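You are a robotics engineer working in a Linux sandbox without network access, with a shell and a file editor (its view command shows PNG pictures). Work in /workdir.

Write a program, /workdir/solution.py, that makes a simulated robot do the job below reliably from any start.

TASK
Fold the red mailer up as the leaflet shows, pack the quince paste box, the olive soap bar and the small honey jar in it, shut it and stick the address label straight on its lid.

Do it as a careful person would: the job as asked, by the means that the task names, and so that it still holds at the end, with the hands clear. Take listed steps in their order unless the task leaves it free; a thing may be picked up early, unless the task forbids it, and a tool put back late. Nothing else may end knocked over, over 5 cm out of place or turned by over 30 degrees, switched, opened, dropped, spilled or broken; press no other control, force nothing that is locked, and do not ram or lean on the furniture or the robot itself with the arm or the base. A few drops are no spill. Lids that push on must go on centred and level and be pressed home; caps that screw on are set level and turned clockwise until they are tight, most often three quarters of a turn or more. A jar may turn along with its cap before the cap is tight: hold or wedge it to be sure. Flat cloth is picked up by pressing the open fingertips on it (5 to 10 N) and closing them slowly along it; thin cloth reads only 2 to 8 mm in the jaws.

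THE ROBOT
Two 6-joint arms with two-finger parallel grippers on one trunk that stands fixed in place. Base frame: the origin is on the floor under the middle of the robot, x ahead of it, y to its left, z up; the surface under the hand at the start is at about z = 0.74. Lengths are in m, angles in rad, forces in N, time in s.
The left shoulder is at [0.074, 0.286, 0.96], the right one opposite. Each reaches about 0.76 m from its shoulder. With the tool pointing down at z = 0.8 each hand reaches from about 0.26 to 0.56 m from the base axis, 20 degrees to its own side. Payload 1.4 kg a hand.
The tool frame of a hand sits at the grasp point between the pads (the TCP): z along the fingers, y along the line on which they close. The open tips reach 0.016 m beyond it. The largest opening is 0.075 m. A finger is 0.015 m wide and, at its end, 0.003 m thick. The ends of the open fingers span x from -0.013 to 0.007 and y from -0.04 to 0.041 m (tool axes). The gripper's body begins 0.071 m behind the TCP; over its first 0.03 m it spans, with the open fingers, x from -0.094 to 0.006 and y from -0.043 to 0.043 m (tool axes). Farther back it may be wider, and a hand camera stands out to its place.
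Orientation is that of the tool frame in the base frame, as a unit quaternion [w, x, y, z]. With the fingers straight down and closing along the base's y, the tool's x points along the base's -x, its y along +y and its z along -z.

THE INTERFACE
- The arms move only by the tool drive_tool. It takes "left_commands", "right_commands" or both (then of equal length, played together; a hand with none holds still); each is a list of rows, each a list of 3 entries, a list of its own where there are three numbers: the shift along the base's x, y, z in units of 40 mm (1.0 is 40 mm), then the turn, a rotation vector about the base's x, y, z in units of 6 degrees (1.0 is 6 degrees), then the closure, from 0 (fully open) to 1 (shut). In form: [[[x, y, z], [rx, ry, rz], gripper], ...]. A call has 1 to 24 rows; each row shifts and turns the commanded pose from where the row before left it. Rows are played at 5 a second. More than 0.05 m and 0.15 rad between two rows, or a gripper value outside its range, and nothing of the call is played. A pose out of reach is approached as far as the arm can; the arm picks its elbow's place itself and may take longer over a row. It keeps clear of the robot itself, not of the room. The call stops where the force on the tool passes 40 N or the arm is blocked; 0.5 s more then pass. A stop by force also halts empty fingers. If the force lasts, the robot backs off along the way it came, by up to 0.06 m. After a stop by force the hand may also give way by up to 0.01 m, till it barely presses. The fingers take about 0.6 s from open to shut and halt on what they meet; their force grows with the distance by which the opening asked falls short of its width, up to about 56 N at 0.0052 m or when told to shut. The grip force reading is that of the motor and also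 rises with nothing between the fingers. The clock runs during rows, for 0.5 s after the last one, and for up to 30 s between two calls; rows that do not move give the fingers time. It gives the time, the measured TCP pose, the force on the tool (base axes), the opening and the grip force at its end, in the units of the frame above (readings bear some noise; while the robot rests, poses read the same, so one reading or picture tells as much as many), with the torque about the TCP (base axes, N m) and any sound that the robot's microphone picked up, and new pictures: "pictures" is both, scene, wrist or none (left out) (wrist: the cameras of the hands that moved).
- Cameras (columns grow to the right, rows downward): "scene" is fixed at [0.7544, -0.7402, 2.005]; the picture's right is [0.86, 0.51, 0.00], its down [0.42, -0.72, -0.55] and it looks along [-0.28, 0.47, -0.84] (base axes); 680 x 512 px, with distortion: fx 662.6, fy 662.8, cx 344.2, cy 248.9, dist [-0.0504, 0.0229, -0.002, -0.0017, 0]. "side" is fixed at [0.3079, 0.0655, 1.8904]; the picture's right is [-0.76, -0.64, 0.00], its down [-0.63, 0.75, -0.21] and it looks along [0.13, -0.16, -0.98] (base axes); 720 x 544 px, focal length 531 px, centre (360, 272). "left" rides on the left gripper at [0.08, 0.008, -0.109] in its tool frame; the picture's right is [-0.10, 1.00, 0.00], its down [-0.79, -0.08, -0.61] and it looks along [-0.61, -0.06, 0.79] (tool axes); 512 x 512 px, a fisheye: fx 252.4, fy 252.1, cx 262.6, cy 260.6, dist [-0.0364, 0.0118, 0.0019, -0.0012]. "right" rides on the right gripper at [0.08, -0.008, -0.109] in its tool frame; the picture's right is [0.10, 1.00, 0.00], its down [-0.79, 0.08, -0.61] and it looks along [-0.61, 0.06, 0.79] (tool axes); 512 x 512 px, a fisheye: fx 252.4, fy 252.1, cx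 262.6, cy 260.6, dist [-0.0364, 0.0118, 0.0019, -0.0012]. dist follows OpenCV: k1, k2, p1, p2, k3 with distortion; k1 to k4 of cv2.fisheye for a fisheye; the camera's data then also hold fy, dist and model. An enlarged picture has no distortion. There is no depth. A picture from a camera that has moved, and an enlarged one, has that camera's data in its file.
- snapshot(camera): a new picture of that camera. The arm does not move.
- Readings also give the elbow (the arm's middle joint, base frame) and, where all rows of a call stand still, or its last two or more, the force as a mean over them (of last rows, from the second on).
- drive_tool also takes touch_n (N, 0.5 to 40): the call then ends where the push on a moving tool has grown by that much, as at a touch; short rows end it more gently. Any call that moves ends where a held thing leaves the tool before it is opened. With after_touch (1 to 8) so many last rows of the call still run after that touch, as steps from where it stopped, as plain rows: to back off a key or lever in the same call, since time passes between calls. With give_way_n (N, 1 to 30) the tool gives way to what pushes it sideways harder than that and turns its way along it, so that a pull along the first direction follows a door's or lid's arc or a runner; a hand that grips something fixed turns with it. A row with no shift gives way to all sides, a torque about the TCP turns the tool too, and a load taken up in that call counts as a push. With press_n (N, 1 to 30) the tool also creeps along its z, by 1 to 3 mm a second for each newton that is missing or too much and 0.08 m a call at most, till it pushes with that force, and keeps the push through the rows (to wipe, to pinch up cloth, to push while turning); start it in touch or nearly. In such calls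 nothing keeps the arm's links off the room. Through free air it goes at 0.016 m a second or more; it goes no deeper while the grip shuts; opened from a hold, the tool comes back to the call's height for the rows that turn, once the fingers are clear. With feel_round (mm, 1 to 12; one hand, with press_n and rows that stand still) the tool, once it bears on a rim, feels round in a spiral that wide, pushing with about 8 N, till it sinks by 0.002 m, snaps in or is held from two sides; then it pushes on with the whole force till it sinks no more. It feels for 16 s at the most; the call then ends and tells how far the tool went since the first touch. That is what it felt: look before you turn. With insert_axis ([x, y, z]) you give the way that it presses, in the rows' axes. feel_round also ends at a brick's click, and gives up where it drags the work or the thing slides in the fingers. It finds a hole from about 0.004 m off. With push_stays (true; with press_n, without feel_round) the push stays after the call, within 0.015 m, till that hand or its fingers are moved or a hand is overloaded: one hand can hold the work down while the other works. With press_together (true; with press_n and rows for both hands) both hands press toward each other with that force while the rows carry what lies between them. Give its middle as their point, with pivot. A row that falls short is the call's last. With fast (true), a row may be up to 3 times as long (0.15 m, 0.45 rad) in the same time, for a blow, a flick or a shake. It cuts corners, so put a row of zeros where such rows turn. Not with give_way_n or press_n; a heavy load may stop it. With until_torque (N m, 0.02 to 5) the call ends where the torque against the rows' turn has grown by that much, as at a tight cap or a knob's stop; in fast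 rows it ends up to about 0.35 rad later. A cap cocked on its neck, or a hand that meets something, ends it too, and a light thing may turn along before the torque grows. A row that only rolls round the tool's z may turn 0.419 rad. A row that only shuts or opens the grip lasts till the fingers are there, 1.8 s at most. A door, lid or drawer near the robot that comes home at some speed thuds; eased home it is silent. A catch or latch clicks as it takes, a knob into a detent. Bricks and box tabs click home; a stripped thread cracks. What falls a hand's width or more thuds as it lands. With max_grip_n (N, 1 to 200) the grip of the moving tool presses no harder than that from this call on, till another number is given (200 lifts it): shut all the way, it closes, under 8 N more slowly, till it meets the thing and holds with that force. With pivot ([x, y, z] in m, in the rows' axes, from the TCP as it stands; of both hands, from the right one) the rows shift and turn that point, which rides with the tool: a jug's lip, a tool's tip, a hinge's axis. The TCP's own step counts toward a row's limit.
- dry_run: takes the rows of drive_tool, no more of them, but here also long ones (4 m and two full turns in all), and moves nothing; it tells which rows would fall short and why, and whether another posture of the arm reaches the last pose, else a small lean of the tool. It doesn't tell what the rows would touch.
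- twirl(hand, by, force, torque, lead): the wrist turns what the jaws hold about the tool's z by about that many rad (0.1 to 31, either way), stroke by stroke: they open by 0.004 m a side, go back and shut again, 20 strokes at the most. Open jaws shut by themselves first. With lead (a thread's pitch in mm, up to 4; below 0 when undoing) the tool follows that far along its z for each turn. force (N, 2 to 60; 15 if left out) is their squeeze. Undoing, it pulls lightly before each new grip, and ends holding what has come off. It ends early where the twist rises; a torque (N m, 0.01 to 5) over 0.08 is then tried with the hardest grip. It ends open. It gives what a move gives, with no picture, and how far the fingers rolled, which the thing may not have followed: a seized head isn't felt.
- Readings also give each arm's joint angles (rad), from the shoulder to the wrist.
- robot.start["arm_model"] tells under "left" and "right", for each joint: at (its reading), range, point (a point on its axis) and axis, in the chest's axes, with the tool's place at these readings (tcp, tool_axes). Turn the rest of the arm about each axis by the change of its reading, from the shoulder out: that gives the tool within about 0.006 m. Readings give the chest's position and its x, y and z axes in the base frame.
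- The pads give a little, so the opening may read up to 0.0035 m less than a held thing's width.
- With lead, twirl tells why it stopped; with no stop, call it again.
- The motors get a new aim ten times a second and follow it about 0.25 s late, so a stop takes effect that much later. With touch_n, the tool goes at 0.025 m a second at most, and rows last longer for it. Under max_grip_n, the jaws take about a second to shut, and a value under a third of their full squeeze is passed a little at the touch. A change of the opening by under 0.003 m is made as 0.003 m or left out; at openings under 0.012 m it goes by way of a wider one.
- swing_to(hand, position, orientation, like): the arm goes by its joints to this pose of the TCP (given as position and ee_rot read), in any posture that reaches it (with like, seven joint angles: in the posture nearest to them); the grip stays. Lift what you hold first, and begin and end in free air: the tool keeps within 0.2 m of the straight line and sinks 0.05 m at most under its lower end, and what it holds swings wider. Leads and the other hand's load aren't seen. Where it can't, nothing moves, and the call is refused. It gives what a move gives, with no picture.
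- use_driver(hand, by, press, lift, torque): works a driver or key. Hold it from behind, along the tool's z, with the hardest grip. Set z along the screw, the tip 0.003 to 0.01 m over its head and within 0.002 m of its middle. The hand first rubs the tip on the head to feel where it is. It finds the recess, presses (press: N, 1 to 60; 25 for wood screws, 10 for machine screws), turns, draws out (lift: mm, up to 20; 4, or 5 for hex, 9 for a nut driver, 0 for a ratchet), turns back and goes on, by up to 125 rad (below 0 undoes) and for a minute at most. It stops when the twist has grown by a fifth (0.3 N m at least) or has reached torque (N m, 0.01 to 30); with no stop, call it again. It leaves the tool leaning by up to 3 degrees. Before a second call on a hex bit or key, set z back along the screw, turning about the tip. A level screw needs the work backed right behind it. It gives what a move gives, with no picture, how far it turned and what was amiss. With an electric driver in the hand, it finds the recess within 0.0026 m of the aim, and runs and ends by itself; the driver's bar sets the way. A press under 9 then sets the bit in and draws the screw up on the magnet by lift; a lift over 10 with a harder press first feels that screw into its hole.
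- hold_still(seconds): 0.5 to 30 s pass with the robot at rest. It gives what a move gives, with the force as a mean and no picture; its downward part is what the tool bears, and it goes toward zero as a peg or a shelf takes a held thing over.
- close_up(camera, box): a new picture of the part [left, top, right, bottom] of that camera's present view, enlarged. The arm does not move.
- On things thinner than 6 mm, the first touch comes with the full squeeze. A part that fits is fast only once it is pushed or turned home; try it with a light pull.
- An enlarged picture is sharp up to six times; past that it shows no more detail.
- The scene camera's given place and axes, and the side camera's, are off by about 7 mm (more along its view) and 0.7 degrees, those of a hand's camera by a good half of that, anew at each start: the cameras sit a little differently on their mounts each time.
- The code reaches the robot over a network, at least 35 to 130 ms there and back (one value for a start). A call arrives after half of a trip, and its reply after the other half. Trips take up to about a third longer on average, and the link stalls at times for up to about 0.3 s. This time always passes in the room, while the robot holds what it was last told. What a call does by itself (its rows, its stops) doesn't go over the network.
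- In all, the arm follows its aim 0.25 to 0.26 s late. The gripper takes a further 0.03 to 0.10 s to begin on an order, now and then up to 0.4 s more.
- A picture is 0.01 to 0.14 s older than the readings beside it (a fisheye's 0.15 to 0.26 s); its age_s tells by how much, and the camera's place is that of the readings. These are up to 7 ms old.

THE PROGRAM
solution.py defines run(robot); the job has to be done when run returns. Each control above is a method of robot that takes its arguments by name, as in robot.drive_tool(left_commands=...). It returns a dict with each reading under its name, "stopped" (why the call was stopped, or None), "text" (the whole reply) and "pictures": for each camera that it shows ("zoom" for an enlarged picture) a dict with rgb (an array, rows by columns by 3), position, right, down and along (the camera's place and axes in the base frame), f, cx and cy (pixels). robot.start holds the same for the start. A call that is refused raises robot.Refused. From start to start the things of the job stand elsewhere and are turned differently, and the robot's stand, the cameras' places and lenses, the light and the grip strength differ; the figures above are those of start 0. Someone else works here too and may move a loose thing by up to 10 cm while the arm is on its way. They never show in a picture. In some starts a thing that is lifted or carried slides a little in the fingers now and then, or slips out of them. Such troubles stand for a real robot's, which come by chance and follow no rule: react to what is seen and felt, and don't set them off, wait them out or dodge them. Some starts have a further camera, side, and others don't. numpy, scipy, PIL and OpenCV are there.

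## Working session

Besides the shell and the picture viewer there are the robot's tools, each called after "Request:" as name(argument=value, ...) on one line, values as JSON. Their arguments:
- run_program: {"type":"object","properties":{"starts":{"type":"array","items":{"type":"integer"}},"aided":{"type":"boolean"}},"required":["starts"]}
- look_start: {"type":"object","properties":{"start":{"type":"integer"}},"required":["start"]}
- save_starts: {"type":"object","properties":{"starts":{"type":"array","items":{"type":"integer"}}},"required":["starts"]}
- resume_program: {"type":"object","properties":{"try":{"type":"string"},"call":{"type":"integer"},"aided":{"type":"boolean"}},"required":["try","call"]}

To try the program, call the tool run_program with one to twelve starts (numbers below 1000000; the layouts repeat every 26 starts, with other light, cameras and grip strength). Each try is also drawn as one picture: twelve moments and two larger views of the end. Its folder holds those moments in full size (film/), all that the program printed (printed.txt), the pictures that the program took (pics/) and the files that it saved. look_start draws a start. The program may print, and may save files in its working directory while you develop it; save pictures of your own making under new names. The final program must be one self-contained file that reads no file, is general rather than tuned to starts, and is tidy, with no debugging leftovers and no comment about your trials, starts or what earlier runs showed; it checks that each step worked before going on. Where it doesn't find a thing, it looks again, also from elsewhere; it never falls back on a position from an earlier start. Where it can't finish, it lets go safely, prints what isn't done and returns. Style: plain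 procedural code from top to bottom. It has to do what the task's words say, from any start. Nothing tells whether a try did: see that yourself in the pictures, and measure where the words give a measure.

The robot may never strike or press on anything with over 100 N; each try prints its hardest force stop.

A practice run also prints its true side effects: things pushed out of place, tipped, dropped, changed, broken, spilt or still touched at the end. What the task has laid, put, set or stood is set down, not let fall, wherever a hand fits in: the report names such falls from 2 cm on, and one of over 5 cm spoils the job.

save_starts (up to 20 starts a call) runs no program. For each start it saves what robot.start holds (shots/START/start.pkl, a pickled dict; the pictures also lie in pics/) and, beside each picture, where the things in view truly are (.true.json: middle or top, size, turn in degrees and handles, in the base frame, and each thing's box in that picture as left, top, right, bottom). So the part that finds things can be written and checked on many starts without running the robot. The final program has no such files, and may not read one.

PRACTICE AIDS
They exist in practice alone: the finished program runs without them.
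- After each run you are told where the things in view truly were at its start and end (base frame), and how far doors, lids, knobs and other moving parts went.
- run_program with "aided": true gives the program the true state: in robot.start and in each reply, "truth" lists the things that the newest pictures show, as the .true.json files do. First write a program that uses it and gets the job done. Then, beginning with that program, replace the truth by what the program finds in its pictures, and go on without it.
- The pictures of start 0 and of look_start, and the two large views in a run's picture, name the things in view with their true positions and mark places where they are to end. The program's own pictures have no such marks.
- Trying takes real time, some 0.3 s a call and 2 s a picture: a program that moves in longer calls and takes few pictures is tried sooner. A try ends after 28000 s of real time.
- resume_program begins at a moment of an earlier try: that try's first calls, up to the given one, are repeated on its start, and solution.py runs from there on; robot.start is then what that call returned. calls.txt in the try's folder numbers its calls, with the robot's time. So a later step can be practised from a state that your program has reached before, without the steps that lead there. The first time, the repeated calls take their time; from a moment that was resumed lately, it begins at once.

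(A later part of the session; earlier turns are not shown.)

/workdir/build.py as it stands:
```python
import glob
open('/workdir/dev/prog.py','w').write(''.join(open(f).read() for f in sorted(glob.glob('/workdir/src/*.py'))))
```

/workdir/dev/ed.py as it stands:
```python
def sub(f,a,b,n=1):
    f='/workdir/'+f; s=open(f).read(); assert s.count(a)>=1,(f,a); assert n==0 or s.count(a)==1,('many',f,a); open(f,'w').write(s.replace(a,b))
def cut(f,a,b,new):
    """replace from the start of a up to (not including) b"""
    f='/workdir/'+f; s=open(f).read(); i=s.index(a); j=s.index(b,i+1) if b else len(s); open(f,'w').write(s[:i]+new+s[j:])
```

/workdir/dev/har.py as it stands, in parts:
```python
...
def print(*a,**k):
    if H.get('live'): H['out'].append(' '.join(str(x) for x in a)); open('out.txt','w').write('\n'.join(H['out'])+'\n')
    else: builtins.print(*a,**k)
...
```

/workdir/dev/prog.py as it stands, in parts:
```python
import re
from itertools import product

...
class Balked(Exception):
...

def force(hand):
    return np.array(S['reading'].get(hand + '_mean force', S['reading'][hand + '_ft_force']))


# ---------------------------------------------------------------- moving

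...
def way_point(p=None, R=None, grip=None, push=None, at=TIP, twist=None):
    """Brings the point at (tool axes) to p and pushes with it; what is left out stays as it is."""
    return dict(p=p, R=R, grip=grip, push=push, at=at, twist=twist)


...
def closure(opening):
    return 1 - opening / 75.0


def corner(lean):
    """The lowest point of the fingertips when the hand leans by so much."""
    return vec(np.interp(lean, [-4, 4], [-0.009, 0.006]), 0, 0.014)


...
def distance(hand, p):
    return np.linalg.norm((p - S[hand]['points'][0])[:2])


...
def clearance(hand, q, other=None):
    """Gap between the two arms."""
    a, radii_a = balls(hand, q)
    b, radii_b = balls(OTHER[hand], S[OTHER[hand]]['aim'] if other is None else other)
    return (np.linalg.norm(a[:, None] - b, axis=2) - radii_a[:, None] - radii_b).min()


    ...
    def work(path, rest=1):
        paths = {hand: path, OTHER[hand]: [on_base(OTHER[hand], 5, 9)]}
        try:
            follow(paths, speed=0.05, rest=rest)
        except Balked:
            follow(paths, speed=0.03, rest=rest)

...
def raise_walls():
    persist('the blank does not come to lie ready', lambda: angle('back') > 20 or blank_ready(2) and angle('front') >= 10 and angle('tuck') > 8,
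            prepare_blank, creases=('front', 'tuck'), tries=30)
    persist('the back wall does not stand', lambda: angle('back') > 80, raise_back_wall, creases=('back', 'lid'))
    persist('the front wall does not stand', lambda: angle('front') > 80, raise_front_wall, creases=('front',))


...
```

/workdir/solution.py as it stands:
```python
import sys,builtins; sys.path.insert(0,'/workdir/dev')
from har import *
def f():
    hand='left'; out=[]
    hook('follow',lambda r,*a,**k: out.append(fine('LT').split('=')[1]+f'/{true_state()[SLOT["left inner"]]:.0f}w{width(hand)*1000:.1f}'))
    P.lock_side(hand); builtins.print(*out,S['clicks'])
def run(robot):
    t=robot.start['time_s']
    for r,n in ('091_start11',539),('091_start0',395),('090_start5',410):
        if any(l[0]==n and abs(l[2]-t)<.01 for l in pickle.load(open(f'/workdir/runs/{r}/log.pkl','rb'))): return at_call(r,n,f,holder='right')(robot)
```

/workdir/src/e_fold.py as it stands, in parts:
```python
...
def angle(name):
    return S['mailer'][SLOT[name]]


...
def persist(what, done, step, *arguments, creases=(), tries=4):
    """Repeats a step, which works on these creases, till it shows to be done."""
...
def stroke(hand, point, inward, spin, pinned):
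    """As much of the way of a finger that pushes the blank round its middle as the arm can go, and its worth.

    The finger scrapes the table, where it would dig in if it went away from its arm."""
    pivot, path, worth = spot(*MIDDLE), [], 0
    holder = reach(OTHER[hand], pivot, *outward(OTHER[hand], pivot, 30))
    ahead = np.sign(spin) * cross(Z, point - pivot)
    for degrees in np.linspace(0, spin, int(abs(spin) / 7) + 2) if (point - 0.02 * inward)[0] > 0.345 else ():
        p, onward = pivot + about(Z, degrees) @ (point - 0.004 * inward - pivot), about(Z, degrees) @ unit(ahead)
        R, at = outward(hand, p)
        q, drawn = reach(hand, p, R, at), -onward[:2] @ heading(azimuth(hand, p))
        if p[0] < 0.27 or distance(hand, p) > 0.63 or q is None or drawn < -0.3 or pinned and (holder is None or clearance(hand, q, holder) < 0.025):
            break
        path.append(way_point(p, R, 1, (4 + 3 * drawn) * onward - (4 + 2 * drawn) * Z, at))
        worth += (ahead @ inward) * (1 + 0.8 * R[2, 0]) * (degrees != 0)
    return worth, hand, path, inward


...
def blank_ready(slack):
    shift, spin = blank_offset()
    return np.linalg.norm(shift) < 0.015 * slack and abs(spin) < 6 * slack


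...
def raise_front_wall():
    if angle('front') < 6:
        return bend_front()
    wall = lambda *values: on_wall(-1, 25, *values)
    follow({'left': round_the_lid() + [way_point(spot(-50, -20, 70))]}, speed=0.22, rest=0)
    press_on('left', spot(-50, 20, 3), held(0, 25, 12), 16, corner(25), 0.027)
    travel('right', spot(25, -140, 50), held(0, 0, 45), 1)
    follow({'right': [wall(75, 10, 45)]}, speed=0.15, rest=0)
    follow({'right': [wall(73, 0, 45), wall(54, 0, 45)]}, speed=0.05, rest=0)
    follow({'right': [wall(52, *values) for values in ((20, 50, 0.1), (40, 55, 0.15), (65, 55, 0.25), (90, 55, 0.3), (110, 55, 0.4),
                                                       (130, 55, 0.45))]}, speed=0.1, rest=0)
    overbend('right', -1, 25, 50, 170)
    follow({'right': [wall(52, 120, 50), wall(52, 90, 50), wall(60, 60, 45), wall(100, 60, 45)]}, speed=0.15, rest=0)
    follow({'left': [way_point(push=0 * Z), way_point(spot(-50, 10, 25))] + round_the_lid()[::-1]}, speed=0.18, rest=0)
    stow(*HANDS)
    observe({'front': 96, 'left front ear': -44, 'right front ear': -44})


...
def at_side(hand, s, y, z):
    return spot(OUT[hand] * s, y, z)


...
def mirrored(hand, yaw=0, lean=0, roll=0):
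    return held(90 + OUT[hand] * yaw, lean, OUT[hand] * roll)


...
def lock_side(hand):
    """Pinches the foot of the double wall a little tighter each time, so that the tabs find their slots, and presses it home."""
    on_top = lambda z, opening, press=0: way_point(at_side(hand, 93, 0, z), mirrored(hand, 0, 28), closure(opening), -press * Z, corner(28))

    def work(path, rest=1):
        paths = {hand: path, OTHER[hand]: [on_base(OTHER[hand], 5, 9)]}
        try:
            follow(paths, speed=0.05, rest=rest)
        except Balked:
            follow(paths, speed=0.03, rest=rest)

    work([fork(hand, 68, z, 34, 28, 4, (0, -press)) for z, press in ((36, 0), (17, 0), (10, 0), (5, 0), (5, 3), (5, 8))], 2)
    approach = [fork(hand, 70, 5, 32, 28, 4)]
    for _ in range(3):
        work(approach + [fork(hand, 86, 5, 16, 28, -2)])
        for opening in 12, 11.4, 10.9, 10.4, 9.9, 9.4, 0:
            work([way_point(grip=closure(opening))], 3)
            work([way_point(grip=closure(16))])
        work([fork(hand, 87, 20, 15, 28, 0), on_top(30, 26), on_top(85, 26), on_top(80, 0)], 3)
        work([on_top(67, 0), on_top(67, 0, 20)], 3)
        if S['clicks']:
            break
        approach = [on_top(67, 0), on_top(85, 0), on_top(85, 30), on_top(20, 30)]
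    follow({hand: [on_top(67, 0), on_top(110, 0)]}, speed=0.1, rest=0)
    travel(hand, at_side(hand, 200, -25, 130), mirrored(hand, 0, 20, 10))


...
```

Request:
resume_program(try="091_start0", call=395, aided=true)

```text
start 0: the program ran to its end; ended at 774 s after 26 calls; force stops 0; side effects: fp box is still touched; picture: runs/100_start0/film.png
truly, at the start (base frame, m): red mailer middle [0.453, -0.154, 0.741], turned 24.0 degrees; quince paste box middle [0.344, 0.191, 0.749], turned 38.0 degrees; red mailer inside top [0.452, -0.15, 0.743], turned 24.0 degrees; olive soap bar middle [0.383, 0.371, 0.749], turned -172.0 degrees; small honey jar middle [0.367, -0.42, 0.759], turned -92.0 degrees; address label middle [0.514, -0.346, 0.815], turned -90.0 degrees; red mailer left lid wing middle [0.278, -0.028, 0.741], turned to 0.0 degrees (shut 90.0, open 0.0); red mailer tuck flap middle [0.344, 0.096, 0.741], turned to -0.0 degrees (shut 90.0, open 0.0); red mailer lid middle [0.379, 0.015, 0.741], turned to -0.0 degrees (shut 90.0, open 0.0); red mailer left wall top middle [0.302, -0.22, 0.741], turned to 0.0 degrees (shut 90.0, open 0.0); red mailer left inner wall middle [0.271, -0.233, 0.741], turned to -0.0 degrees (shut 90.0, open 0.0); red mailer left back ear middle [0.304, -0.119, 0.741], turned to 0.0 degrees (shut 90.0, open 0.0); red mailer left outer wall middle [0.334, -0.206, 0.741], turned to -0.0 degrees (shut 90.0, open 0.0); red mailer back wall middle [0.416, -0.068, 0.741], turned to -0.0 degrees (shut 90.0, open 0.0); red mailer right lid wing middle [0.48, 0.061, 0.741], turned to 0.0 degrees (shut 90.0, open 0.0); red mailer left front ear middle [0.378, -0.287, 0.741], turned to -0.0 degrees (shut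 90.0, open 0.0)
truly, at the end (base frame, m): red mailer middle [0.466, 0.034, 0.741], turned -91.0 degrees; quince paste box middle [0.345, 0.455, 0.749], turned 0.0 degrees; red mailer inside top [0.47, 0.034, 0.743], turned -91.0 degrees; olive soap bar middle [0.444, 0.396, 0.749], turned 180.0 degrees; small honey jar middle [0.367, -0.42, 0.759], turned -92.0 degrees; address label middle [0.514, -0.346, 0.815], turned -90.0 degrees; red mailer right front ear middle [0.43, -0.06, 0.772], turned to 89.5 degrees (shut 90.0, open 0.0); red mailer right back ear middle [0.499, -0.061, 0.772], turned to 90.5 degrees (shut 90.0, open 0.0); red mailer right outer wall middle [0.465, -0.096, 0.742], turned to 0.3 degrees (shut 90.0, open 0.0); red mailer front wall middle [0.404, 0.035, 0.773], turned to 88.8 degrees (shut 90.0, open 0.0); red mailer back wall middle [0.528, 0.034, 0.773], turned to 89.6 degrees (shut 90.0, open 0.0); red mailer right wall top middle [0.464, -0.13, 0.742], turned to -0.1 degrees (shut 90.0, open 0.0); red mailer left lid wing middle [0.538, 0.144, 0.865], turned to -0.6 degrees (shut 90.0, open 0.0); red mailer left wall top middle [0.468, 0.13, 0.804], turned to 93.7 degrees (shut 90.0, open 0.0); red mailer right inner wall middle [0.464, -0.163, 0.751], turned to 16.2 degrees (shut 90.0, open 0.0); red mailer right lid wing middle [0.535, -0.077, 0.865], turned to 0.0 degrees (shut 90.0, open 0.0)
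truly, parts that move: red mailer left lid wing turns from 90 (shut) to 0 (open) degrees: 0 at the start, -0.6 to 0 on the way, -0.6 at the end; red mailer tuck flap turns from 90 (shut) to 0 (open) degrees: -0 at the start, -0 to -0 on the way, -0 at the end; red mailer lid turns from 90 (shut) to 0 (open) degrees: -0 at the start, -0 to -0 on the way, -0 at the end; red mailer left wall top turns from 90 (shut) to 0 (open) degrees: 0 at the start, 0 to 99.3 on the way, 93.7 at the end; red mailer left inner wall turns from 90 (shut) to 0 (open) degrees: -0 at the start, -0 to 109.5 on the way, 85.7 at the end; red mailer left back ear turns from 90 (shut) to 0 (open) degrees: 0 at the start, 0 to 0 on the way, 0 at the end; red mailer left outer wall turns from 90 (shut) to 0 (open) degrees: -0 at the start, -0 to 90.4 on the way, 89.6 at the end; red mailer back wall turns from 90 (shut) to 0 (open) degrees: -0 at the start, -0 to 89.6 on the way, 89.6 at the end
98.1/59w34.0 70.8/104w16.4 69.5/108w12.0 69.5/108w16.0 69.4/109w11.6 69.4/109w16.6 69.3/110w11.2 69.3/110w16.2 76.2/104w10.4 76.6/103w16.4 78.2/102w10.0 78.3/101w16.0 79.0/100w12.2 79.0/100w16.4 79.2/101w8.6 79.2/100w15.6 79.2/100w0.0 94.8/86w0.0 93.7/86w0.0 93.7/86w0.0 2
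```

```bash
cd /workdir; grep -h 'took\|offset\|balk\|found addr' runs/091_start17/out.txt | cut -c1-200; for s in 0 2 4 9 11 12 13 16 18 19; do grep -h 'took' -B1 runs/091_start$s/out.txt | cut -c1-150; done; python3 dev/lg.py 091_start17 738 756 x | cut -c1-120
```

```text
63 found addres [ 550.8 -361.9    0. ] e(-3 -1 -0.4)
726 found addres [ 550.5 -362.1    1.5] e(-3 -2 1.1)
739 found addres [ 551.  -362.     0.8] e(-3 -2 0.4)
743 offset [-1.5  0.4 -1.9 -0.2] label [ 552. -362.  815.] y-90.0 t0 z[0.814, 0.816] n743
748 took (-1, 30) 0.0 label [ 552. -362.  815.] y-90.0 t1 z[0.814, 0.816] n748
755 offset None label [ 552. -362.  815.] y-90.0 t1 z[0.814, 0.816] n755
  balk 755 lay_label:1993 the label is not in the fingers
769 found addres [ 550.8 -362.2    0. ] e(-3 -2 -0.4)
773 offset [-1.3  0.4 -1.6  0.8] label [ 552. -362.  815.] y-90.0 t1 z[0.814, 0.816] n773
781 took (-1, 30) 0.0004 label [ 562. -362.  894.] y-90.0 t35 z[0.87, 0.918] n781
788 offset [-4.   2.2 -1.8] label [437.  22. 851.] y-91.0 t38 z[0.825, 0.877] n788
794 offset [-0.2 -0.5 -2.8] label [442.  17. 850.] y-90.0 t37 z[0.824, 0.875] n794
799 offset [-1.2  0.  -2. ] label [437.  22. 850.] y-89.0 t38 z[0.824, 0.875] n799
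839 offset [ 2.   1.  -0.1] label [434.  17. 804.] y-90.0 t2 z[0.802, 0.806] n839
712 offset [ 0.9  1.9 -7.8  0. ] label [ 514. -346.  815.] y-90.0 t0 z[0.814, 0.816] n712
719 took (-1, 30) 0.0002 label [ 525. -346.  894.] y-90.0 t37 z[0.869, 0.918] n719
799 offset [-0.4  1.1 -3.1  0.8] label [ 626. -261.  815.] y-108.0 t0 z[0.814, 0.816] n799
805 took (-1, 30) 0.0004 label [ 632. -264.  890.] y-108.0 t36 z[0.866, 0.915] n805
628 offset [ 0.6  0.2 -6.9 -0.4] label [ 647. -505.  815.] y-54.0 t0 z[0.814, 0.816] n628
634 took (1, 15) 0.0002 label [ 656. -502.  893.] y-54.0 t22 z[0.878, 0.908] n634
747 offset [-0.2  1.1 -8.1  1.3] label [ 667. -373.  815.] y-55.0 t0 z[0.814, 0.816] n747
753 took (1, 30) 0.0002 label [ 671. -368.  891.] y-55.0 t36 z[0.866, 0.916] n753
915 offset [ 1.1  0.9 -4.7 -0.2] label [ 344. -366.  815.] y-111.0 t0 z[0.814, 0.816] n915
921 took (-1, 55) 0.0002 label [ 348. -366.  883.] y-110.0 t59 z[0.846, 0.919] n921
751 offset [ 1.9  2.6 -2.8 -0.2] label [ 523. -316.  815.] y-128.0 t0 z[0.814, 0.816] n751
757 took (-1, 30) 0.0004 label [ 528. -322.  889.] y-128.0 t36 z[0.864, 0.913] n757
794 offset [-0.2  0.4 -4.7  0.2] label [ 469. -307.  815.] y-66.0 t0 z[0.814, 0.816] n794
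800 took (1, 30) 0.0003 label [ 477. -305.  892.] y-67.0 t36 z[0.867, 0.917] n800
741 offset [-2.1  0.9 -3.1 -0.4] label [ 352. -498.  815.] y-105.0 t0 z[0.814, 0.816] n741
747 took (1, 30) 0.0005 label [ 359. -498.  891.] y-105.0 t37 z[0.866, 0.916] n747
692 offset [-2.4  0.4 -5.  -0.8] label [ 640. -295.  815.] y-54.0 t0 z[0.814, 0.816] n692
697 took (1, 30) 0.0003 label [ 646. -291.  889.] y-55.0 t36 z[0.865, 0.913] n697
659 offset [ 0.   0.6 -6.9 -0.6] label [ 669. -369.  815.] y-63.0 t0 z[0.814, 0.816] n659
665 took (1, 30) 0.0003 label [ 674. -362.  889.] y-63.0 t36 z[0.865, 0.914] n665
738 look_at 
740 stow 
741 take_label r(382 59 133)e(-1 -2 -5)w34 
742 take_label r(382 60 105)e(-1 -1 -3)w34 
744 take_label r(384 73 90)e(-1 0 -2)w34 
745 take_label r(385 74 92)e(-1 1 -1)w34 
746 take_label r(385 95 81)e(1 1 1)w34 
747 take_label 
748 take_label r(385 108 170)e(2 0 2)w0 
749 lay_label r(-8 -13 166)e(-6 1 -1)w0 
750 lay_label r(-0 -16 121)e(1 -3 -5)w0 
751 lay_label r(-0 -13 125)e(0 -1 -2)w0 
752 lay_label 
753 lay_label r(-3 -12 129)e(-2 -0 2)w0 
754 look_at_li 
756 withdraw 
```

```bash
cd /workdir; cat > /tmp/e.py <<'EOF'
import sys; sys.path.insert(0,'/workdir/dev')
from ed import *
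sub('src/a_core.py','''import re
from itertools''','''"""Folds the red mailer, packs the three goods in it, shuts it and sticks the address label on its lid.

The arms are first calibrated on the flat blank. Each step is then checked by fitting a model of the mailer's panels
to the hand cameras' pictures, and is repeated if it has not worked. S holds what is known of the arms and the work.
"""
import re
from itertools''')
EOF
python3 /tmp/e.py; python3 build.py; python3 - <<'EOF'
import ast,re
src=open('/workdir/dev/prog.py').read(); t=ast.parse(src)
names=[n.name for n in t.body if isinstance(n,(ast.FunctionDef,ast.ClassDef))]+[x.id for n in t.body if isinstance(n,ast.Assign) for tg in n.targets for x in ast.walk(tg) if isinstance(x,ast.Name)]
from collections import Counter
used=Counter(n.id for n in ast.walk(t) if isinstance(n,ast.Name) and isinstance(n.ctx,ast.Load))
print('unused',[n for n in names if not used[n]]); print('dups',[k for k,v in Counter(names).items() if v>1])
for f in t.body:
    if isinstance(f,ast.FunctionDef):
        st={n.id for n in ast.walk(f) if isinstance(n,ast.Name) and isinstance(n.ctx,ast.Store)}|{a.arg for a in f.args.args}; ld={n.id for n in ast.walk(f) if isinstance(n,ast.Name) and isinstance(n.ctx,ast.Load)}
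        if st-ld-{'_'}: print(f.name,st-ld)
print([ (i+1,len(l)) for i,l in enumerate(src.split('\n')) if len(l)>135])
print(len(src.split('\n')))
EOF
cp solution.py dev/sol_exp.py; cp dev/prog.py solution.py; cp dev/prog.py dev/prog_101.py
```

```text
unused ['force', 'run']
dups []
[(476, 138), (906, 138), (1274, 149), (1401, 136), (1605, 140), (1613, 140), (1840, 138), (2066, 144), (2097, 136)]
2145
```

```bash
cd /workdir; cat > /tmp/e.py <<'EOF'
import sys; sys.path.insert(0,'/workdir/dev')
from ed import *
cut('src/a_core.py','def force(hand):','# ---------------------------------------------------------------- moving','')
sub('src/e_fold.py','''        if p[0] < 0.27 or distance(hand, p) > 0.63 or q is None or drawn < -0.3 or pinned and (holder is None or clearance(hand, q, holder) < 0.025):
            break
''','''        if p[0] < 0.27 or distance(hand, p) > 0.63 or q is None or drawn < -0.3:
            break
        if pinned and (holder is None or clearance(hand, q, holder) < 0.025):
            break
''')
sub('src/e_fold.py','''    """Pinches the foot of the double wall a little tighter each time, so that the tabs find their slots, and presses it home."""
    on_top = lambda z, opening, press=0: way_point(at_side(hand, 93, 0, z), mirrored(hand, 0, 28), closure(opening), -press * Z, corner(28))

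''','''    """Pinches the foot of the double wall a little tighter each time, so that the tabs find their slots, and presses it home."""
    def on_top(z, opening, press=0):
        return way_point(at_side(hand, 93, 0, z), mirrored(hand, 0, 28), closure(opening), -press * Z, corner(28))

''')
sub('src/h_run.py','''    persist('the blank does not come to lie ready', lambda: angle('back') > 20 or blank_ready(2) and angle('front') >= 10 and angle('tuck') > 8,
            prepare_blank, creases=('front', 'tuck'), tries=30)
''','''    ready = lambda: angle('back') > 20 or blank_ready(2) and angle('front') >= 10 and angle('tuck') > 8
    persist('the blank does not come to lie ready', ready, prepare_blank, creases=('front', 'tuck'), tries=30)
''')
sub('src/e_fold.py','''(130, 55, 0.45))]}''','''(130, 55, 0.45))]}''')
EOF
python3 /tmp/e.py; python3 build.py; sed -n '1,12p' dev/prog.py; grep -n -B4 -A3 'moving$' dev/prog.py; cp dev/prog.py solution.py; cp dev/prog.py dev/prog_101.py; python3 -c "import solution"
```

```text
"""Folds the red mailer, packs the three goods in it, shuts it and sticks the address label on its lid.

The arms are first calibrated on the flat blank. Each step is then checked by fitting a model of the mailer's panels
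to the hand cameras' pictures, and is repeated if it has not worked. S holds what is known of the arms and the work.
"""
import re
from itertools import product

import cv2
import numpy as np
from scipy.ndimage import map_coordinates
from scipy.optimize import least_squares
178-def width(hand):
179-    return S['reading'][hand + '_gripper_width']
180-
181-
182:# ---------------------------------------------------------------- moving
183-
184-TIP = vec(-0.002, 0, 0.014)
185-EYE = vec(0.08, 0, -0.109)
```

Request:
run_program(starts=[20,21,22,23,24,25,1003,2009,3016,4020])

```text
start 20: the program ran to its end; ended at 1435 s after 807 calls; force stops 0; side effects: none; picture: runs/101_start20/film.png
truly, at the start (base frame, m): red mailer middle [0.464, 0.197, 0.741], turned -4.0 degrees; quince paste box middle [0.536, 0.538, 0.749], turned -88.0 degrees; red mailer inside top [0.465, 0.201, 0.743], turned -4.0 degrees; olive soap bar middle [0.331, 0.478, 0.749], turned -9.0 degrees; small honey jar middle [0.308, -0.157, 0.759], turned 63.0 degrees; address label middle [0.372, -0.303, 0.815], turned -81.0 degrees; red mailer left front ear middle [0.336, 0.114, 0.741], turned to -0.0 degrees (shut 90.0, open 0.0); red mailer left back ear middle [0.349, 0.297, 0.741], turned to 0.0 degrees (shut 90.0, open 0.0); red mailer left inner wall middle [0.266, 0.211, 0.741], turned to 0.0 degrees (shut 90.0, open 0.0); red mailer left wall top middle [0.3, 0.209, 0.741], turned to 0.0 degrees (shut 90.0, open 0.0); red mailer left outer wall middle [0.335, 0.206, 0.741], turned to 0.0 degrees (shut 90.0, open 0.0); red mailer left lid wing middle [0.367, 0.39, 0.741], turned to 0.0 degrees (shut 90.0, open 0.0); red mailer front wall middle [0.458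, 0.104, 0.741], turned to 0.0 degrees (shut 90.0, open 0.0); red mailer back wall middle [0.471, 0.29, 0.741], turned to -0.0 degrees (shut 90.0, open 0.0); red mailer lid middle [0.477, 0.381, 0.741], turned to -0.0 degrees (shut 90.0, open 0.0); red mailer tuck flap middle [0.484, 0.468, 0.741], turned to -0.0 degrees (shut 90.0, open 0.0)
truly, at the end (base frame, m): red mailer middle [0.465, 0.163, 0.741], turned -91.0 degrees; quince paste box middle [0.536, 0.538, 0.749], turned -88.0 degrees; red mailer inside top [0.469, 0.163, 0.743], turned -91.0 degrees; olive soap bar middle [0.331, 0.478, 0.749], turned -9.0 degrees; small honey jar middle [0.362, -0.439, 0.759], turned 34.0 degrees; address label middle [0.372, -0.303, 0.815], turned -81.0 degrees; label feeder middle [0.412, -0.296, 0.777], turned -81.0 degrees; red mailer left wall top middle [0.466, 0.258, 0.805], turned to 89.8 degrees (shut 90.0, open 0.0); red mailer left front ear middle [0.432, 0.259, 0.772], turned to 89.5 degrees (shut 90.0, open 0.0); red mailer left outer wall middle [0.466, 0.262, 0.773], turned to 89.6 degrees (shut 90.0, open 0.0); red mailer left inner wall middle [0.466, 0.255, 0.774], turned to 89.6 degrees (shut 90.0, open 0.0); red mailer front wall middle [0.403, 0.164, 0.773], turned to 90.1 degrees (shut 90.0, open 0.0); red mailer left lid wing middle [0.54, 0.273, 0.865], turned to -1.2 degrees (shut 90.0, open 0.0); red mailer left back ear middle [0.501, 0.258, 0.772], turned to 89.5 degrees (shut 90.0, open 0.0); red mailer tuck flap middle [0.545, 0.162, 0.951], turned to 13.8 degrees (shut 90.0, open 0.0); red mailer lid middle [0.538, 0.162, 0.864], turned to -7.7 degrees (shut 90.0, open 0.0)
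truly, parts that move: red mailer left front ear turns from 90 (shut) to 0 (open) degrees: -0 at the start, -75.7 to 162.4 on the way, 89.5 at the end; red mailer left back ear turns from 90 (shut) to 0 (open) degrees: 0 at the start, -77.8 to 145.5 on the way, 89.5 at the end; red mailer left inner wall turns from 90 (shut) to 0 (open) degrees: 0 at the start, 0 to 109.3 on the way, 89.6 at the end; red mailer left wall top turns from 90 (shut) to 0 (open) degrees: 0 at the start, 0 to 98.9 on the way, 89.8 at the end; red mailer left outer wall turns from 90 (shut) to 0 (open) degrees: 0 at the start, -0.1 to 90.4 on the way, 89.6 at the end; red mailer left lid wing turns from 90 (shut) to 0 (open) degrees: 0 at the start, -1.8 to 0.1 on the way, -1.2 at the end; red mailer front wall turns from 90 (shut) to 0 (open) degrees: 0 at the start, 0 to 160.2 on the way, 90.1 at the end; red mailer back wall turns from 90 (shut) to 0 (open) degrees: -0 at the start, -0.1 to 160.9 on the way, 88.5 at the end
Stopped, as the right wall does not lock. Not done: the side walls, packing, shutting the lid, the label.

start 21: the program ran to its end; ended at 1086 s after 597 calls; force stops 0; side effects: none; picture: runs/101_start21/film.png
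truly, at the start (base frame, m): red mailer middle [0.416, -0.025, 0.741], turned -87.0 degrees; quince paste box middle [0.412, 0.32, 0.749], turned -41.0 degrees; red mailer inside top [0.42, -0.025, 0.743], turned -87.0 degrees; olive soap bar middle [0.59, 0.289, 0.749], turned -151.0 degrees; small honey jar middle [0.656, -0.328, 0.759], turned 67.0 degrees; address label middle [0.513, -0.482, 0.815], turned -71.0 degrees; red mailer left front ear middle [0.319, 0.093, 0.741], turned to -0.0 degrees (shut 90.0, open 0.0); red mailer left outer wall middle [0.41, 0.105, 0.741], turned to 0.0 degrees (shut 90.0, open 0.0); red mailer left wall top middle [0.408, 0.14, 0.741], turned to 0.0 degrees (shut 90.0, open 0.0); red mailer left inner wall middle [0.407, 0.174, 0.741], turned to 0.0 degrees (shut 90.0, open 0.0); red mailer front wall middle [0.323, -0.029, 0.741], turned to 0.0 degrees (shut 90.0, open 0.0); red mailer left back ear middle [0.502, 0.102, 0.741], turned to 0.0 degrees (shut 90.0, open 0.0); red mailer back wall middle [0.509, -0.02, 0.741], turned to -0.0 degrees (shut 90.0, open 0.0); red mailer right front ear middle [0.33, -0.151, 0.741], turned to -0.0 degrees (shut 90.0, open 0.0); red mailer right outer wall middle [0.422, -0.155, 0.741], turned to 0.0 degrees (shut 90.0, open 0.0); red mailer left lid wing middle [0.596, 0.094, 0.741], turned to 0.0 degrees (shut 90.0, open 0.0)
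truly, at the end (base frame, m): red mailer middle [0.413, 0.028, 0.741], turned -92.0 degrees; quince paste box middle [0.416, 0.072, 0.752], turned -1.0 degrees; red mailer inside top [0.417, 0.028, 0.743], turned -92.0 degrees; olive soap bar middle [0.558, 0.403, 0.749], turned -180.0 degrees; small honey jar middle [0.656, -0.328, 0.759], turned 67.0 degrees; address label middle [0.513, -0.482, 0.815], turned -71.0 degrees; red mailer left wall top middle [0.417, 0.123, 0.804], turned to 92.8 degrees (shut 90.0, open 0.0); red mailer left front ear middle [0.383, 0.124, 0.772], turned to 89.5 degrees (shut 90.0, open 0.0); red mailer left lid wing middle [0.488, 0.136, 0.865], turned to -0.5 degrees (shut 90.0, open 0.0); red mailer left outer wall middle [0.417, 0.126, 0.773], turned to 89.6 degrees (shut 90.0, open 0.0); red mailer left inner wall middle [0.416, 0.119, 0.773], turned to 86.6 degrees (shut 90.0, open 0.0); red mailer right lid wing middle [0.479, -0.085, 0.865], turned to 0.1 degrees (shut 90.0, open 0.0); red mailer left back ear middle [0.451, 0.122, 0.772], turned to 89.5 degrees (shut 90.0, open 0.0); red mailer right wall top middle [0.409, -0.067, 0.805], turned to 85.9 degrees (shut 90.0, open 0.0); red mailer right front ear middle [0.375, -0.066, 0.772], turned to 89.5 degrees (shut 90.0, open 0.0); red mailer right outer wall middle [0.409, -0.07, 0.773], turned to 89.6 degrees (shut 90.0, open 0.0)
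truly, parts that move: red mailer left front ear turns from 90 (shut) to 0 (open) degrees: -0 at the start, -75.9 to 167.2 on the way, 89.5 at the end; red mailer left outer wall turns from 90 (shut) to 0 (open) degrees: 0 at the start, -0.7 to 90.4 on the way, 89.6 at the end; red mailer left wall top turns from 90 (shut) to 0 (open) degrees: 0 at the start, -1.7 to 99.3 on the way, 92.8 at the end; red mailer left inner wall turns from 90 (shut) to 0 (open) degrees: 0 at the start, -1.5 to 110.2 on the way, 86.6 at the end; red mailer front wall turns from 90 (shut) to 0 (open) degrees: 0 at the start, 0 to 160.4 on the way, 89.8 at the end; red mailer left back ear turns from 90 (shut) to 0 (open) degrees: 0 at the start, -77.1 to 146.5 on the way, 89.5 at the end; red mailer back wall turns from 90 (shut) to 0 (open) degrees: -0 at the start, -0 to 160.7 on the way, 89.4 at the end; red mailer right front ear turns from 90 (shut) to 0 (open) degrees: -0 at the start, -75.9 to 163.7 on the way, 89.5 at the end
Stopped, as the olive soap bar cannot be picked up. Not done: packing, shutting the lid, the label.

start 22: the program ran to its end; ended at 1156 s after 657 calls; force stops 1, the hardest at 40 N; side effects: none; picture: runs/101_start22/film.png
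truly, at the start (base frame, m): red mailer middle [0.451, 0.062, 0.741], turned -69.0 degrees; quince paste box middle [0.499, 0.503, 0.749], turned 10.0 degrees; red mailer inside top [0.455, 0.064, 0.743], turned -69.0 degrees; olive soap bar middle [0.663, 0.361, 0.749], turned -19.0 degrees; small honey jar middle [0.398, -0.28, 0.759], turned 123.0 degrees; address label middle [0.685, -0.336, 0.815], turned -76.0 degrees; red mailer right front ear middle [0.409, -0.085, 0.741], turned to -0.0 degrees (shut 90.0, open 0.0); red mailer left inner wall middle [0.38, 0.248, 0.741], turned to 0.0 degrees (shut 90.0, open 0.0); red mailer left wall top middle [0.392, 0.216, 0.741], turned to 0.0 degrees (shut 90.0, open 0.0); red mailer left front ear middle [0.322, 0.144, 0.741], turned to -0.0 degrees (shut 90.0, open 0.0); red mailer front wall middle [0.365, 0.029, 0.741], turned to 0.0 degrees (shut 90.0, open 0.0); red mailer left outer wall middle [0.405, 0.184, 0.741], turned to 0.0 degrees (shut 90.0, open 0.0); red mailer right outer wall middle [0.498, -0.059, 0.741], turned to 0.0 degrees (shut 90.0, open 0.0); red mailer right wall top middle [0.51, -0.092, 0.741], turned to 0.0 degrees (shut 90.0, open 0.0); red mailer right inner wall middle [0.523, -0.124, 0.741], turned to 0.0 degrees (shut 90.0, open 0.0); red mailer left back ear middle [0.493, 0.209, 0.741], turned to 0.0 degrees (shut 90.0, open 0.0)
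truly, at the end (base frame, m): red mailer middle [0.401, 0.027, 0.741], turned -93.0 degrees; quince paste box middle [0.402, 0.071, 0.752], turned -3.0 degrees; red mailer inside top [0.405, 0.027, 0.743], turned -93.0 degrees; olive soap bar middle [0.384, 0.005, 0.752], turned -92.0 degrees; small honey jar middle [0.382, -0.298, 0.759], turned 120.0 degrees; address label middle [0.685, -0.336, 0.815], turned -76.0 degrees; red mailer left wall top middle [0.406, 0.122, 0.804], turned to 93.4 degrees (shut 90.0, open 0.0); red mailer left lid wing middle [0.479, 0.133, 0.865], turned to -1.3 degrees (shut 90.0, open 0.0); red mailer left front ear middle [0.372, 0.124, 0.772], turned to 89.5 degrees (shut 90.0, open 0.0); red mailer left outer wall middle [0.406, 0.125, 0.773], turned to 89.6 degrees (shut 90.0, open 0.0); red mailer left inner wall middle [0.406, 0.118, 0.773], turned to 85.9 degrees (shut 90.0, open 0.0); red mailer right lid wing middle [0.466, -0.087, 0.865], turned to 0.0 degrees (shut 90.0, open 0.0); red mailer left back ear middle [0.44, 0.12, 0.772], turned to 89.5 degrees (shut 90.0, open 0.0); red mailer right wall top middle [0.395, -0.068, 0.804], turned to 91.9 degrees (shut 90.0, open 0.0); red mailer right front ear middle [0.361, -0.066, 0.772], turned to 89.5 degrees (shut 90.0, open 0.0); red mailer right outer wall middle [0.395, -0.071, 0.773], turned to 89.6 degrees (shut 90.0, open 0.0)
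truly, parts that move: red mailer right front ear turns from 90 (shut) to 0 (open) degrees: -0 at the start, -77.2 to 159.6 on the way, 89.5 at the end; red mailer left inner wall turns from 90 (shut) to 0 (open) degrees: 0 at the start, -0.6 to 111.6 on the way, 85.9 at the end; red mailer left wall top turns from 90 (shut) to 0 (open) degrees: 0 at the start, -0.5 to 99.4 on the way, 93.4 at the end; red mailer left front ear turns from 90 (shut) to 0 (open) degrees: -0 at the start, -78 to 165.2 on the way, 89.5 at the end; red mailer front wall turns from 90 (shut) to 0 (open) degrees: 0 at the start, 0 to 161 on the way, 89.2 at the end; red mailer left outer wall turns from 90 (shut) to 0 (open) degrees: 0 at the start, -0.7 to 90.4 on the way, 89.6 at the end; red mailer right outer wall turns from 90 (shut) to 0 (open) degrees: 0 at the start, -0.1 to 90.4 on the way, 89.6 at the end; red mailer right wall top turns from 90 (shut) to 0 (open) degrees: 0 at the start, -0.6 to 99.5 on the way, 91.9 at the end
Stopped, as the small honey jar cannot be picked up. Not done: packing, shutting the lid, the label.

start 23: the program ran to its end; ended at 1389 s after 742 calls; force stops 0; side effects: none; picture: runs/101_start23/film.png
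truly, at the start (base frame, m): red mailer middle [0.401, 0.036, 0.741], turned -56.0 degrees; quince paste box middle [0.555, 0.285, 0.749], turned -118.0 degrees; red mailer inside top [0.404, 0.038, 0.743], turned -56.0 degrees; olive soap bar middle [0.32, 0.361, 0.749], turned 98.0 degrees; small honey jar middle [0.374, -0.312, 0.759], turned -14.0 degrees; address label middle [0.452, -0.315, 0.815], turned -86.0 degrees; red mailer left wall top middle [0.309, 0.172, 0.741], turned to 0.0 degrees (shut 90.0, open 0.0); red mailer left outer wall middle [0.328, 0.144, 0.741], turned to 0.0 degrees (shut 90.0, open 0.0); red mailer left back ear middle [0.408, 0.189, 0.741], turned to 0.0 degrees (shut 90.0, open 0.0); red mailer left inner wall middle [0.289, 0.201, 0.741], turned to 0.0 degrees (shut 90.0, open 0.0); red mailer left front ear middle [0.257, 0.086, 0.741], turned to -0.0 degrees (shut 90.0, open 0.0); red mailer left lid wing middle [0.493, 0.231, 0.741], turned to 0.0 degrees (shut 90.0, open 0.0); red mailer right front ear middle [0.394, -0.117, 0.741], turned to -0.0 degrees (shut 90.0, open 0.0); red mailer back wall middle [0.478, 0.088, 0.741], turned to -0.0 degrees (shut 90.0, open 0.0); red mailer front wall middle [0.324, -0.016, 0.741], turned to 0.0 degrees (shut 90.0, open 0.0); red mailer lid middle [0.554, 0.14, 0.741], turned to -0.0 degrees (shut 90.0, open 0.0)
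truly, at the end (base frame, m): red mailer middle [0.431, 0.017, 0.741], turned -90.0 degrees; quince paste box middle [0.431, 0.061, 0.752], turned 179.0 degrees; red mailer inside top [0.435, 0.017, 0.743], turned -90.0 degrees; olive soap bar middle [0.414, -0.007, 0.752], turned -91.0 degrees; small honey jar middle [0.468, -0.022, 0.762], turned -11.0 degrees; address label middle [0.435, 0.014, 0.805], turned -89.0 degrees; label feeder middle [0.492, -0.312, 0.777], turned -86.0 degrees; red mailer left wall top middle [0.432, 0.112, 0.804], turned to 93.5 degrees (shut 90.0, open 0.0); red mailer left front ear middle [0.397, 0.112, 0.772], turned to 89.6 degrees (shut 90.0, open 0.0); red mailer left outer wall middle [0.432, 0.115, 0.773], turned to 89.6 degrees (shut 90.0, open 0.0); red mailer left lid wing middle [0.432, 0.104, 0.779], turned to 89.0 degrees (shut 90.0, open 0.0); red mailer left inner wall middle [0.431, 0.108, 0.773], turned to 85.8 degrees (shut 90.0, open 0.0); red mailer left back ear middle [0.465, 0.112, 0.771], turned to 89.6 degrees (shut 90.0, open 0.0); red mailer right wall top middle [0.431, -0.078, 0.805], turned to 90.3 degrees (shut 90.0, open 0.0); red mailer right outer wall middle [0.431, -0.082, 0.773], turned to 89.6 degrees (shut 90.0, open 0.0); red mailer right inner wall middle [0.431, -0.075, 0.773], turned to 89.0 degrees (shut 90.0, open 0.0)
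truly, parts that move: red mailer left wall top turns from 90 (shut) to 0 (open) degrees: 0 at the start, -0.5 to 99.3 on the way, 93.5 at the end; red mailer left outer wall turns from 90 (shut) to 0 (open) degrees: 0 at the start, -0.1 to 90.4 on the way, 89.6 at the end; red mailer left back ear turns from 90 (shut) to 0 (open) degrees: 0 at the start, -77.2 to 151.2 on the way, 89.6 at the end; red mailer left inner wall turns from 90 (shut) to 0 (open) degrees: 0 at the start, 0 to 109.8 on the way, 85.8 at the end; red mailer left front ear turns from 90 (shut) to 0 (open) degrees: -0 at the start, -78.7 to 164.6 on the way, 89.6 at the end; red mailer left lid wing turns from 90 (shut) to 0 (open) degrees: 0 at the start, -0.7 to 129.2 on the way, 89 at the end; red mailer right front ear turns from 90 (shut) to 0 (open) degrees: -0 at the start, -78.7 to 163 on the way, 89.5 at the end; red mailer back wall turns from 90 (shut) to 0 (open) degrees: -0 at the start, -0 to 160.7 on the way, 90.8 at the end
The mailer is folded, packed, shut and labelled.

start 24: the program ran to its end; ended at 198 s after 106 calls; force stops 0; side effects: none; picture: runs/101_start24/film.png
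truly, at the start (base frame, m): red mailer middle [0.421, 0.091, 0.741], turned -70.0 degrees; quince paste box middle [0.453, 0.431, 0.749], turned 54.0 degrees; red mailer inside top [0.424, 0.093, 0.743], turned -70.0 degrees; olive soap bar middle [0.572, 0.35, 0.749], turned 73.0 degrees; small honey jar middle [0.374, -0.203, 0.759], turned -132.0 degrees; address label middle [0.524, -0.286, 0.815], turned -74.0 degrees; red mailer right front ear middle [0.376, -0.055, 0.741], turned to -0.0 degrees (shut 90.0, open 0.0); red mailer front wall middle [0.333, 0.06, 0.741], turned to 0.0 degrees (shut 90.0, open 0.0); red mailer right outer wall middle [0.465, -0.031, 0.741], turned to 0.0 degrees (shut 90.0, open 0.0); red mailer right wall top middle [0.477, -0.064, 0.741], turned to 0.0 degrees (shut 90.0, open 0.0); red mailer left front ear middle [0.293, 0.175, 0.741], turned to -0.0 degrees (shut 90.0, open 0.0); red mailer right inner wall middle [0.488, -0.096, 0.741], turned to 0.0 degrees (shut 90.0, open 0.0); red mailer left outer wall middle [0.376, 0.213, 0.741], turned to 0.0 degrees (shut 90.0, open 0.0); red mailer left wall top middle [0.365, 0.246, 0.741], turned to 0.0 degrees (shut 90.0, open 0.0); red mailer left inner wall middle [0.353, 0.278, 0.741], turned to 0.0 degrees (shut 90.0, open 0.0); red mailer right back ear middle [0.549, 0.007, 0.741], turned to 0.0 degrees (shut 90.0, open 0.0)
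truly, at the end (base frame, m): red mailer middle [0.421, 0.091, 0.741], turned -70.0 degrees; quince paste box middle [0.447, 0.478, 0.749], turned 0.0 degrees; red mailer inside top [0.424, 0.093, 0.743], turned -70.0 degrees; olive soap bar middle [0.569, 0.352, 0.749], turned 73.0 degrees; small honey jar middle [0.374, -0.203, 0.759], turned -132.0 degrees; address label middle [0.524, -0.286, 0.815], turned -74.0 degrees; red mailer left inner wall middle [0.353, 0.278, 0.741], turned to 0.0 degrees (shut 90.0, open 0.0); red mailer left wall top middle [0.365, 0.246, 0.741], turned to 0.0 degrees (shut 90.0, open 0.0); red mailer left outer wall middle [0.376, 0.213, 0.741], turned to 0.0 degrees (shut 90.0, open 0.0); red mailer left front ear middle [0.293, 0.175, 0.741], turned to -0.0 degrees (shut 90.0, open 0.0); red mailer left back ear middle [0.465, 0.237, 0.741], turned to 0.0 degrees (shut 90.0, open 0.0); label feeder middle [0.563, -0.274, 0.777], turned -74.0 degrees; red mailer left lid wing middle [0.557, 0.258, 0.741], turned to 0.0 degrees (shut 90.0, open 0.0); red mailer front wall middle [0.333, 0.06, 0.741], turned to 0.0 degrees (shut 90.0, open 0.0); red mailer right front ear middle [0.376, -0.055, 0.741], turned to -0.0 degrees (shut 90.0, open 0.0); red mailer back wall middle [0.508, 0.123, 0.741], turned to -0.0 degrees (shut 90.0, open 0.0)
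truly, parts that move: red mailer right front ear turns from 90 (shut) to 0 (open) degrees: -0 at the start, -0 to -0 on the way, -0 at the end; red mailer front wall turns from 90 (shut) to 0 (open) degrees: 0 at the start, 0 to 0 on the way, 0 at the end; red mailer right outer wall turns from 90 (shut) to 0 (open) degrees: 0 at the start, 0 to 0 on the way, 0 at the end; red mailer right wall top turns from 90 (shut) to 0 (open) degrees: 0 at the start, 0 to 0 on the way, 0 at the end; red mailer left front ear turns from 90 (shut) to 0 (open) degrees: -0 at the start, -0 to -0 on the way, -0 at the end; red mailer right inner wall turns from 90 (shut) to 0 (open) degrees: 0 at the start, 0 to 0 on the way, 0 at the end; red mailer left outer wall turns from 90 (shut) to 0 (open) degrees: 0 at the start, 0 to 0 on the way, 0 at the end; red mailer left wall top turns from 90 (shut) to 0 (open) degrees: 0 at the start, 0 to 0 on the way, 0 at the end
Stopped, as there is no free place for the olive soap bar. Not done: making room, the front and back walls, the ears, the side walls, packing, shutting the lid, the label.

start 25: the program ran to its end; ended at 1384 s after 757 calls; force stops 0; side effects: none; picture: runs/101_start25/film.png
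truly, at the start (base frame, m): red mailer middle [0.443, -0.09, 0.741], turned -31.0 degrees; quince paste box middle [0.362, 0.185, 0.749], turned 5.0 degrees; red mailer inside top [0.445, -0.087, 0.743], turned -31.0 degrees; olive soap bar middle [0.407, 0.322, 0.749], turned -147.0 degrees; small honey jar middle [0.311, -0.537, 0.759], turned 110.0 degrees; address label middle [0.426, -0.422, 0.815], turned -97.0 degrees; red mailer left inner wall middle [0.272, 0.012, 0.741], turned to 0.0 degrees (shut 90.0, open 0.0); red mailer left wall top middle [0.301, -0.005, 0.741], turned to 0.0 degrees (shut 90.0, open 0.0); red mailer left outer wall middle [0.331, -0.023, 0.741], turned to 0.0 degrees (shut 90.0, open 0.0); red mailer left back ear middle [0.385, 0.051, 0.741], turned to 0.0 degrees (shut 90.0, open 0.0); red mailer left front ear middle [0.29, -0.106, 0.741], turned to -0.0 degrees (shut 90.0, open 0.0); red mailer left lid wing middle [0.444, 0.126, 0.741], turned to 0.0 degrees (shut 90.0, open 0.0); red mailer back wall middle [0.491, -0.01, 0.741], turned to -0.0 degrees (shut 90.0, open 0.0); red mailer front wall middle [0.395, -0.17, 0.741], turned to 0.0 degrees (shut 90.0, open 0.0); label feeder middle [0.466, -0.426, 0.777], turned -97.0 degrees; red mailer lid middle [0.538, 0.068, 0.741], turned to -0.0 degrees (shut 90.0, open 0.0)
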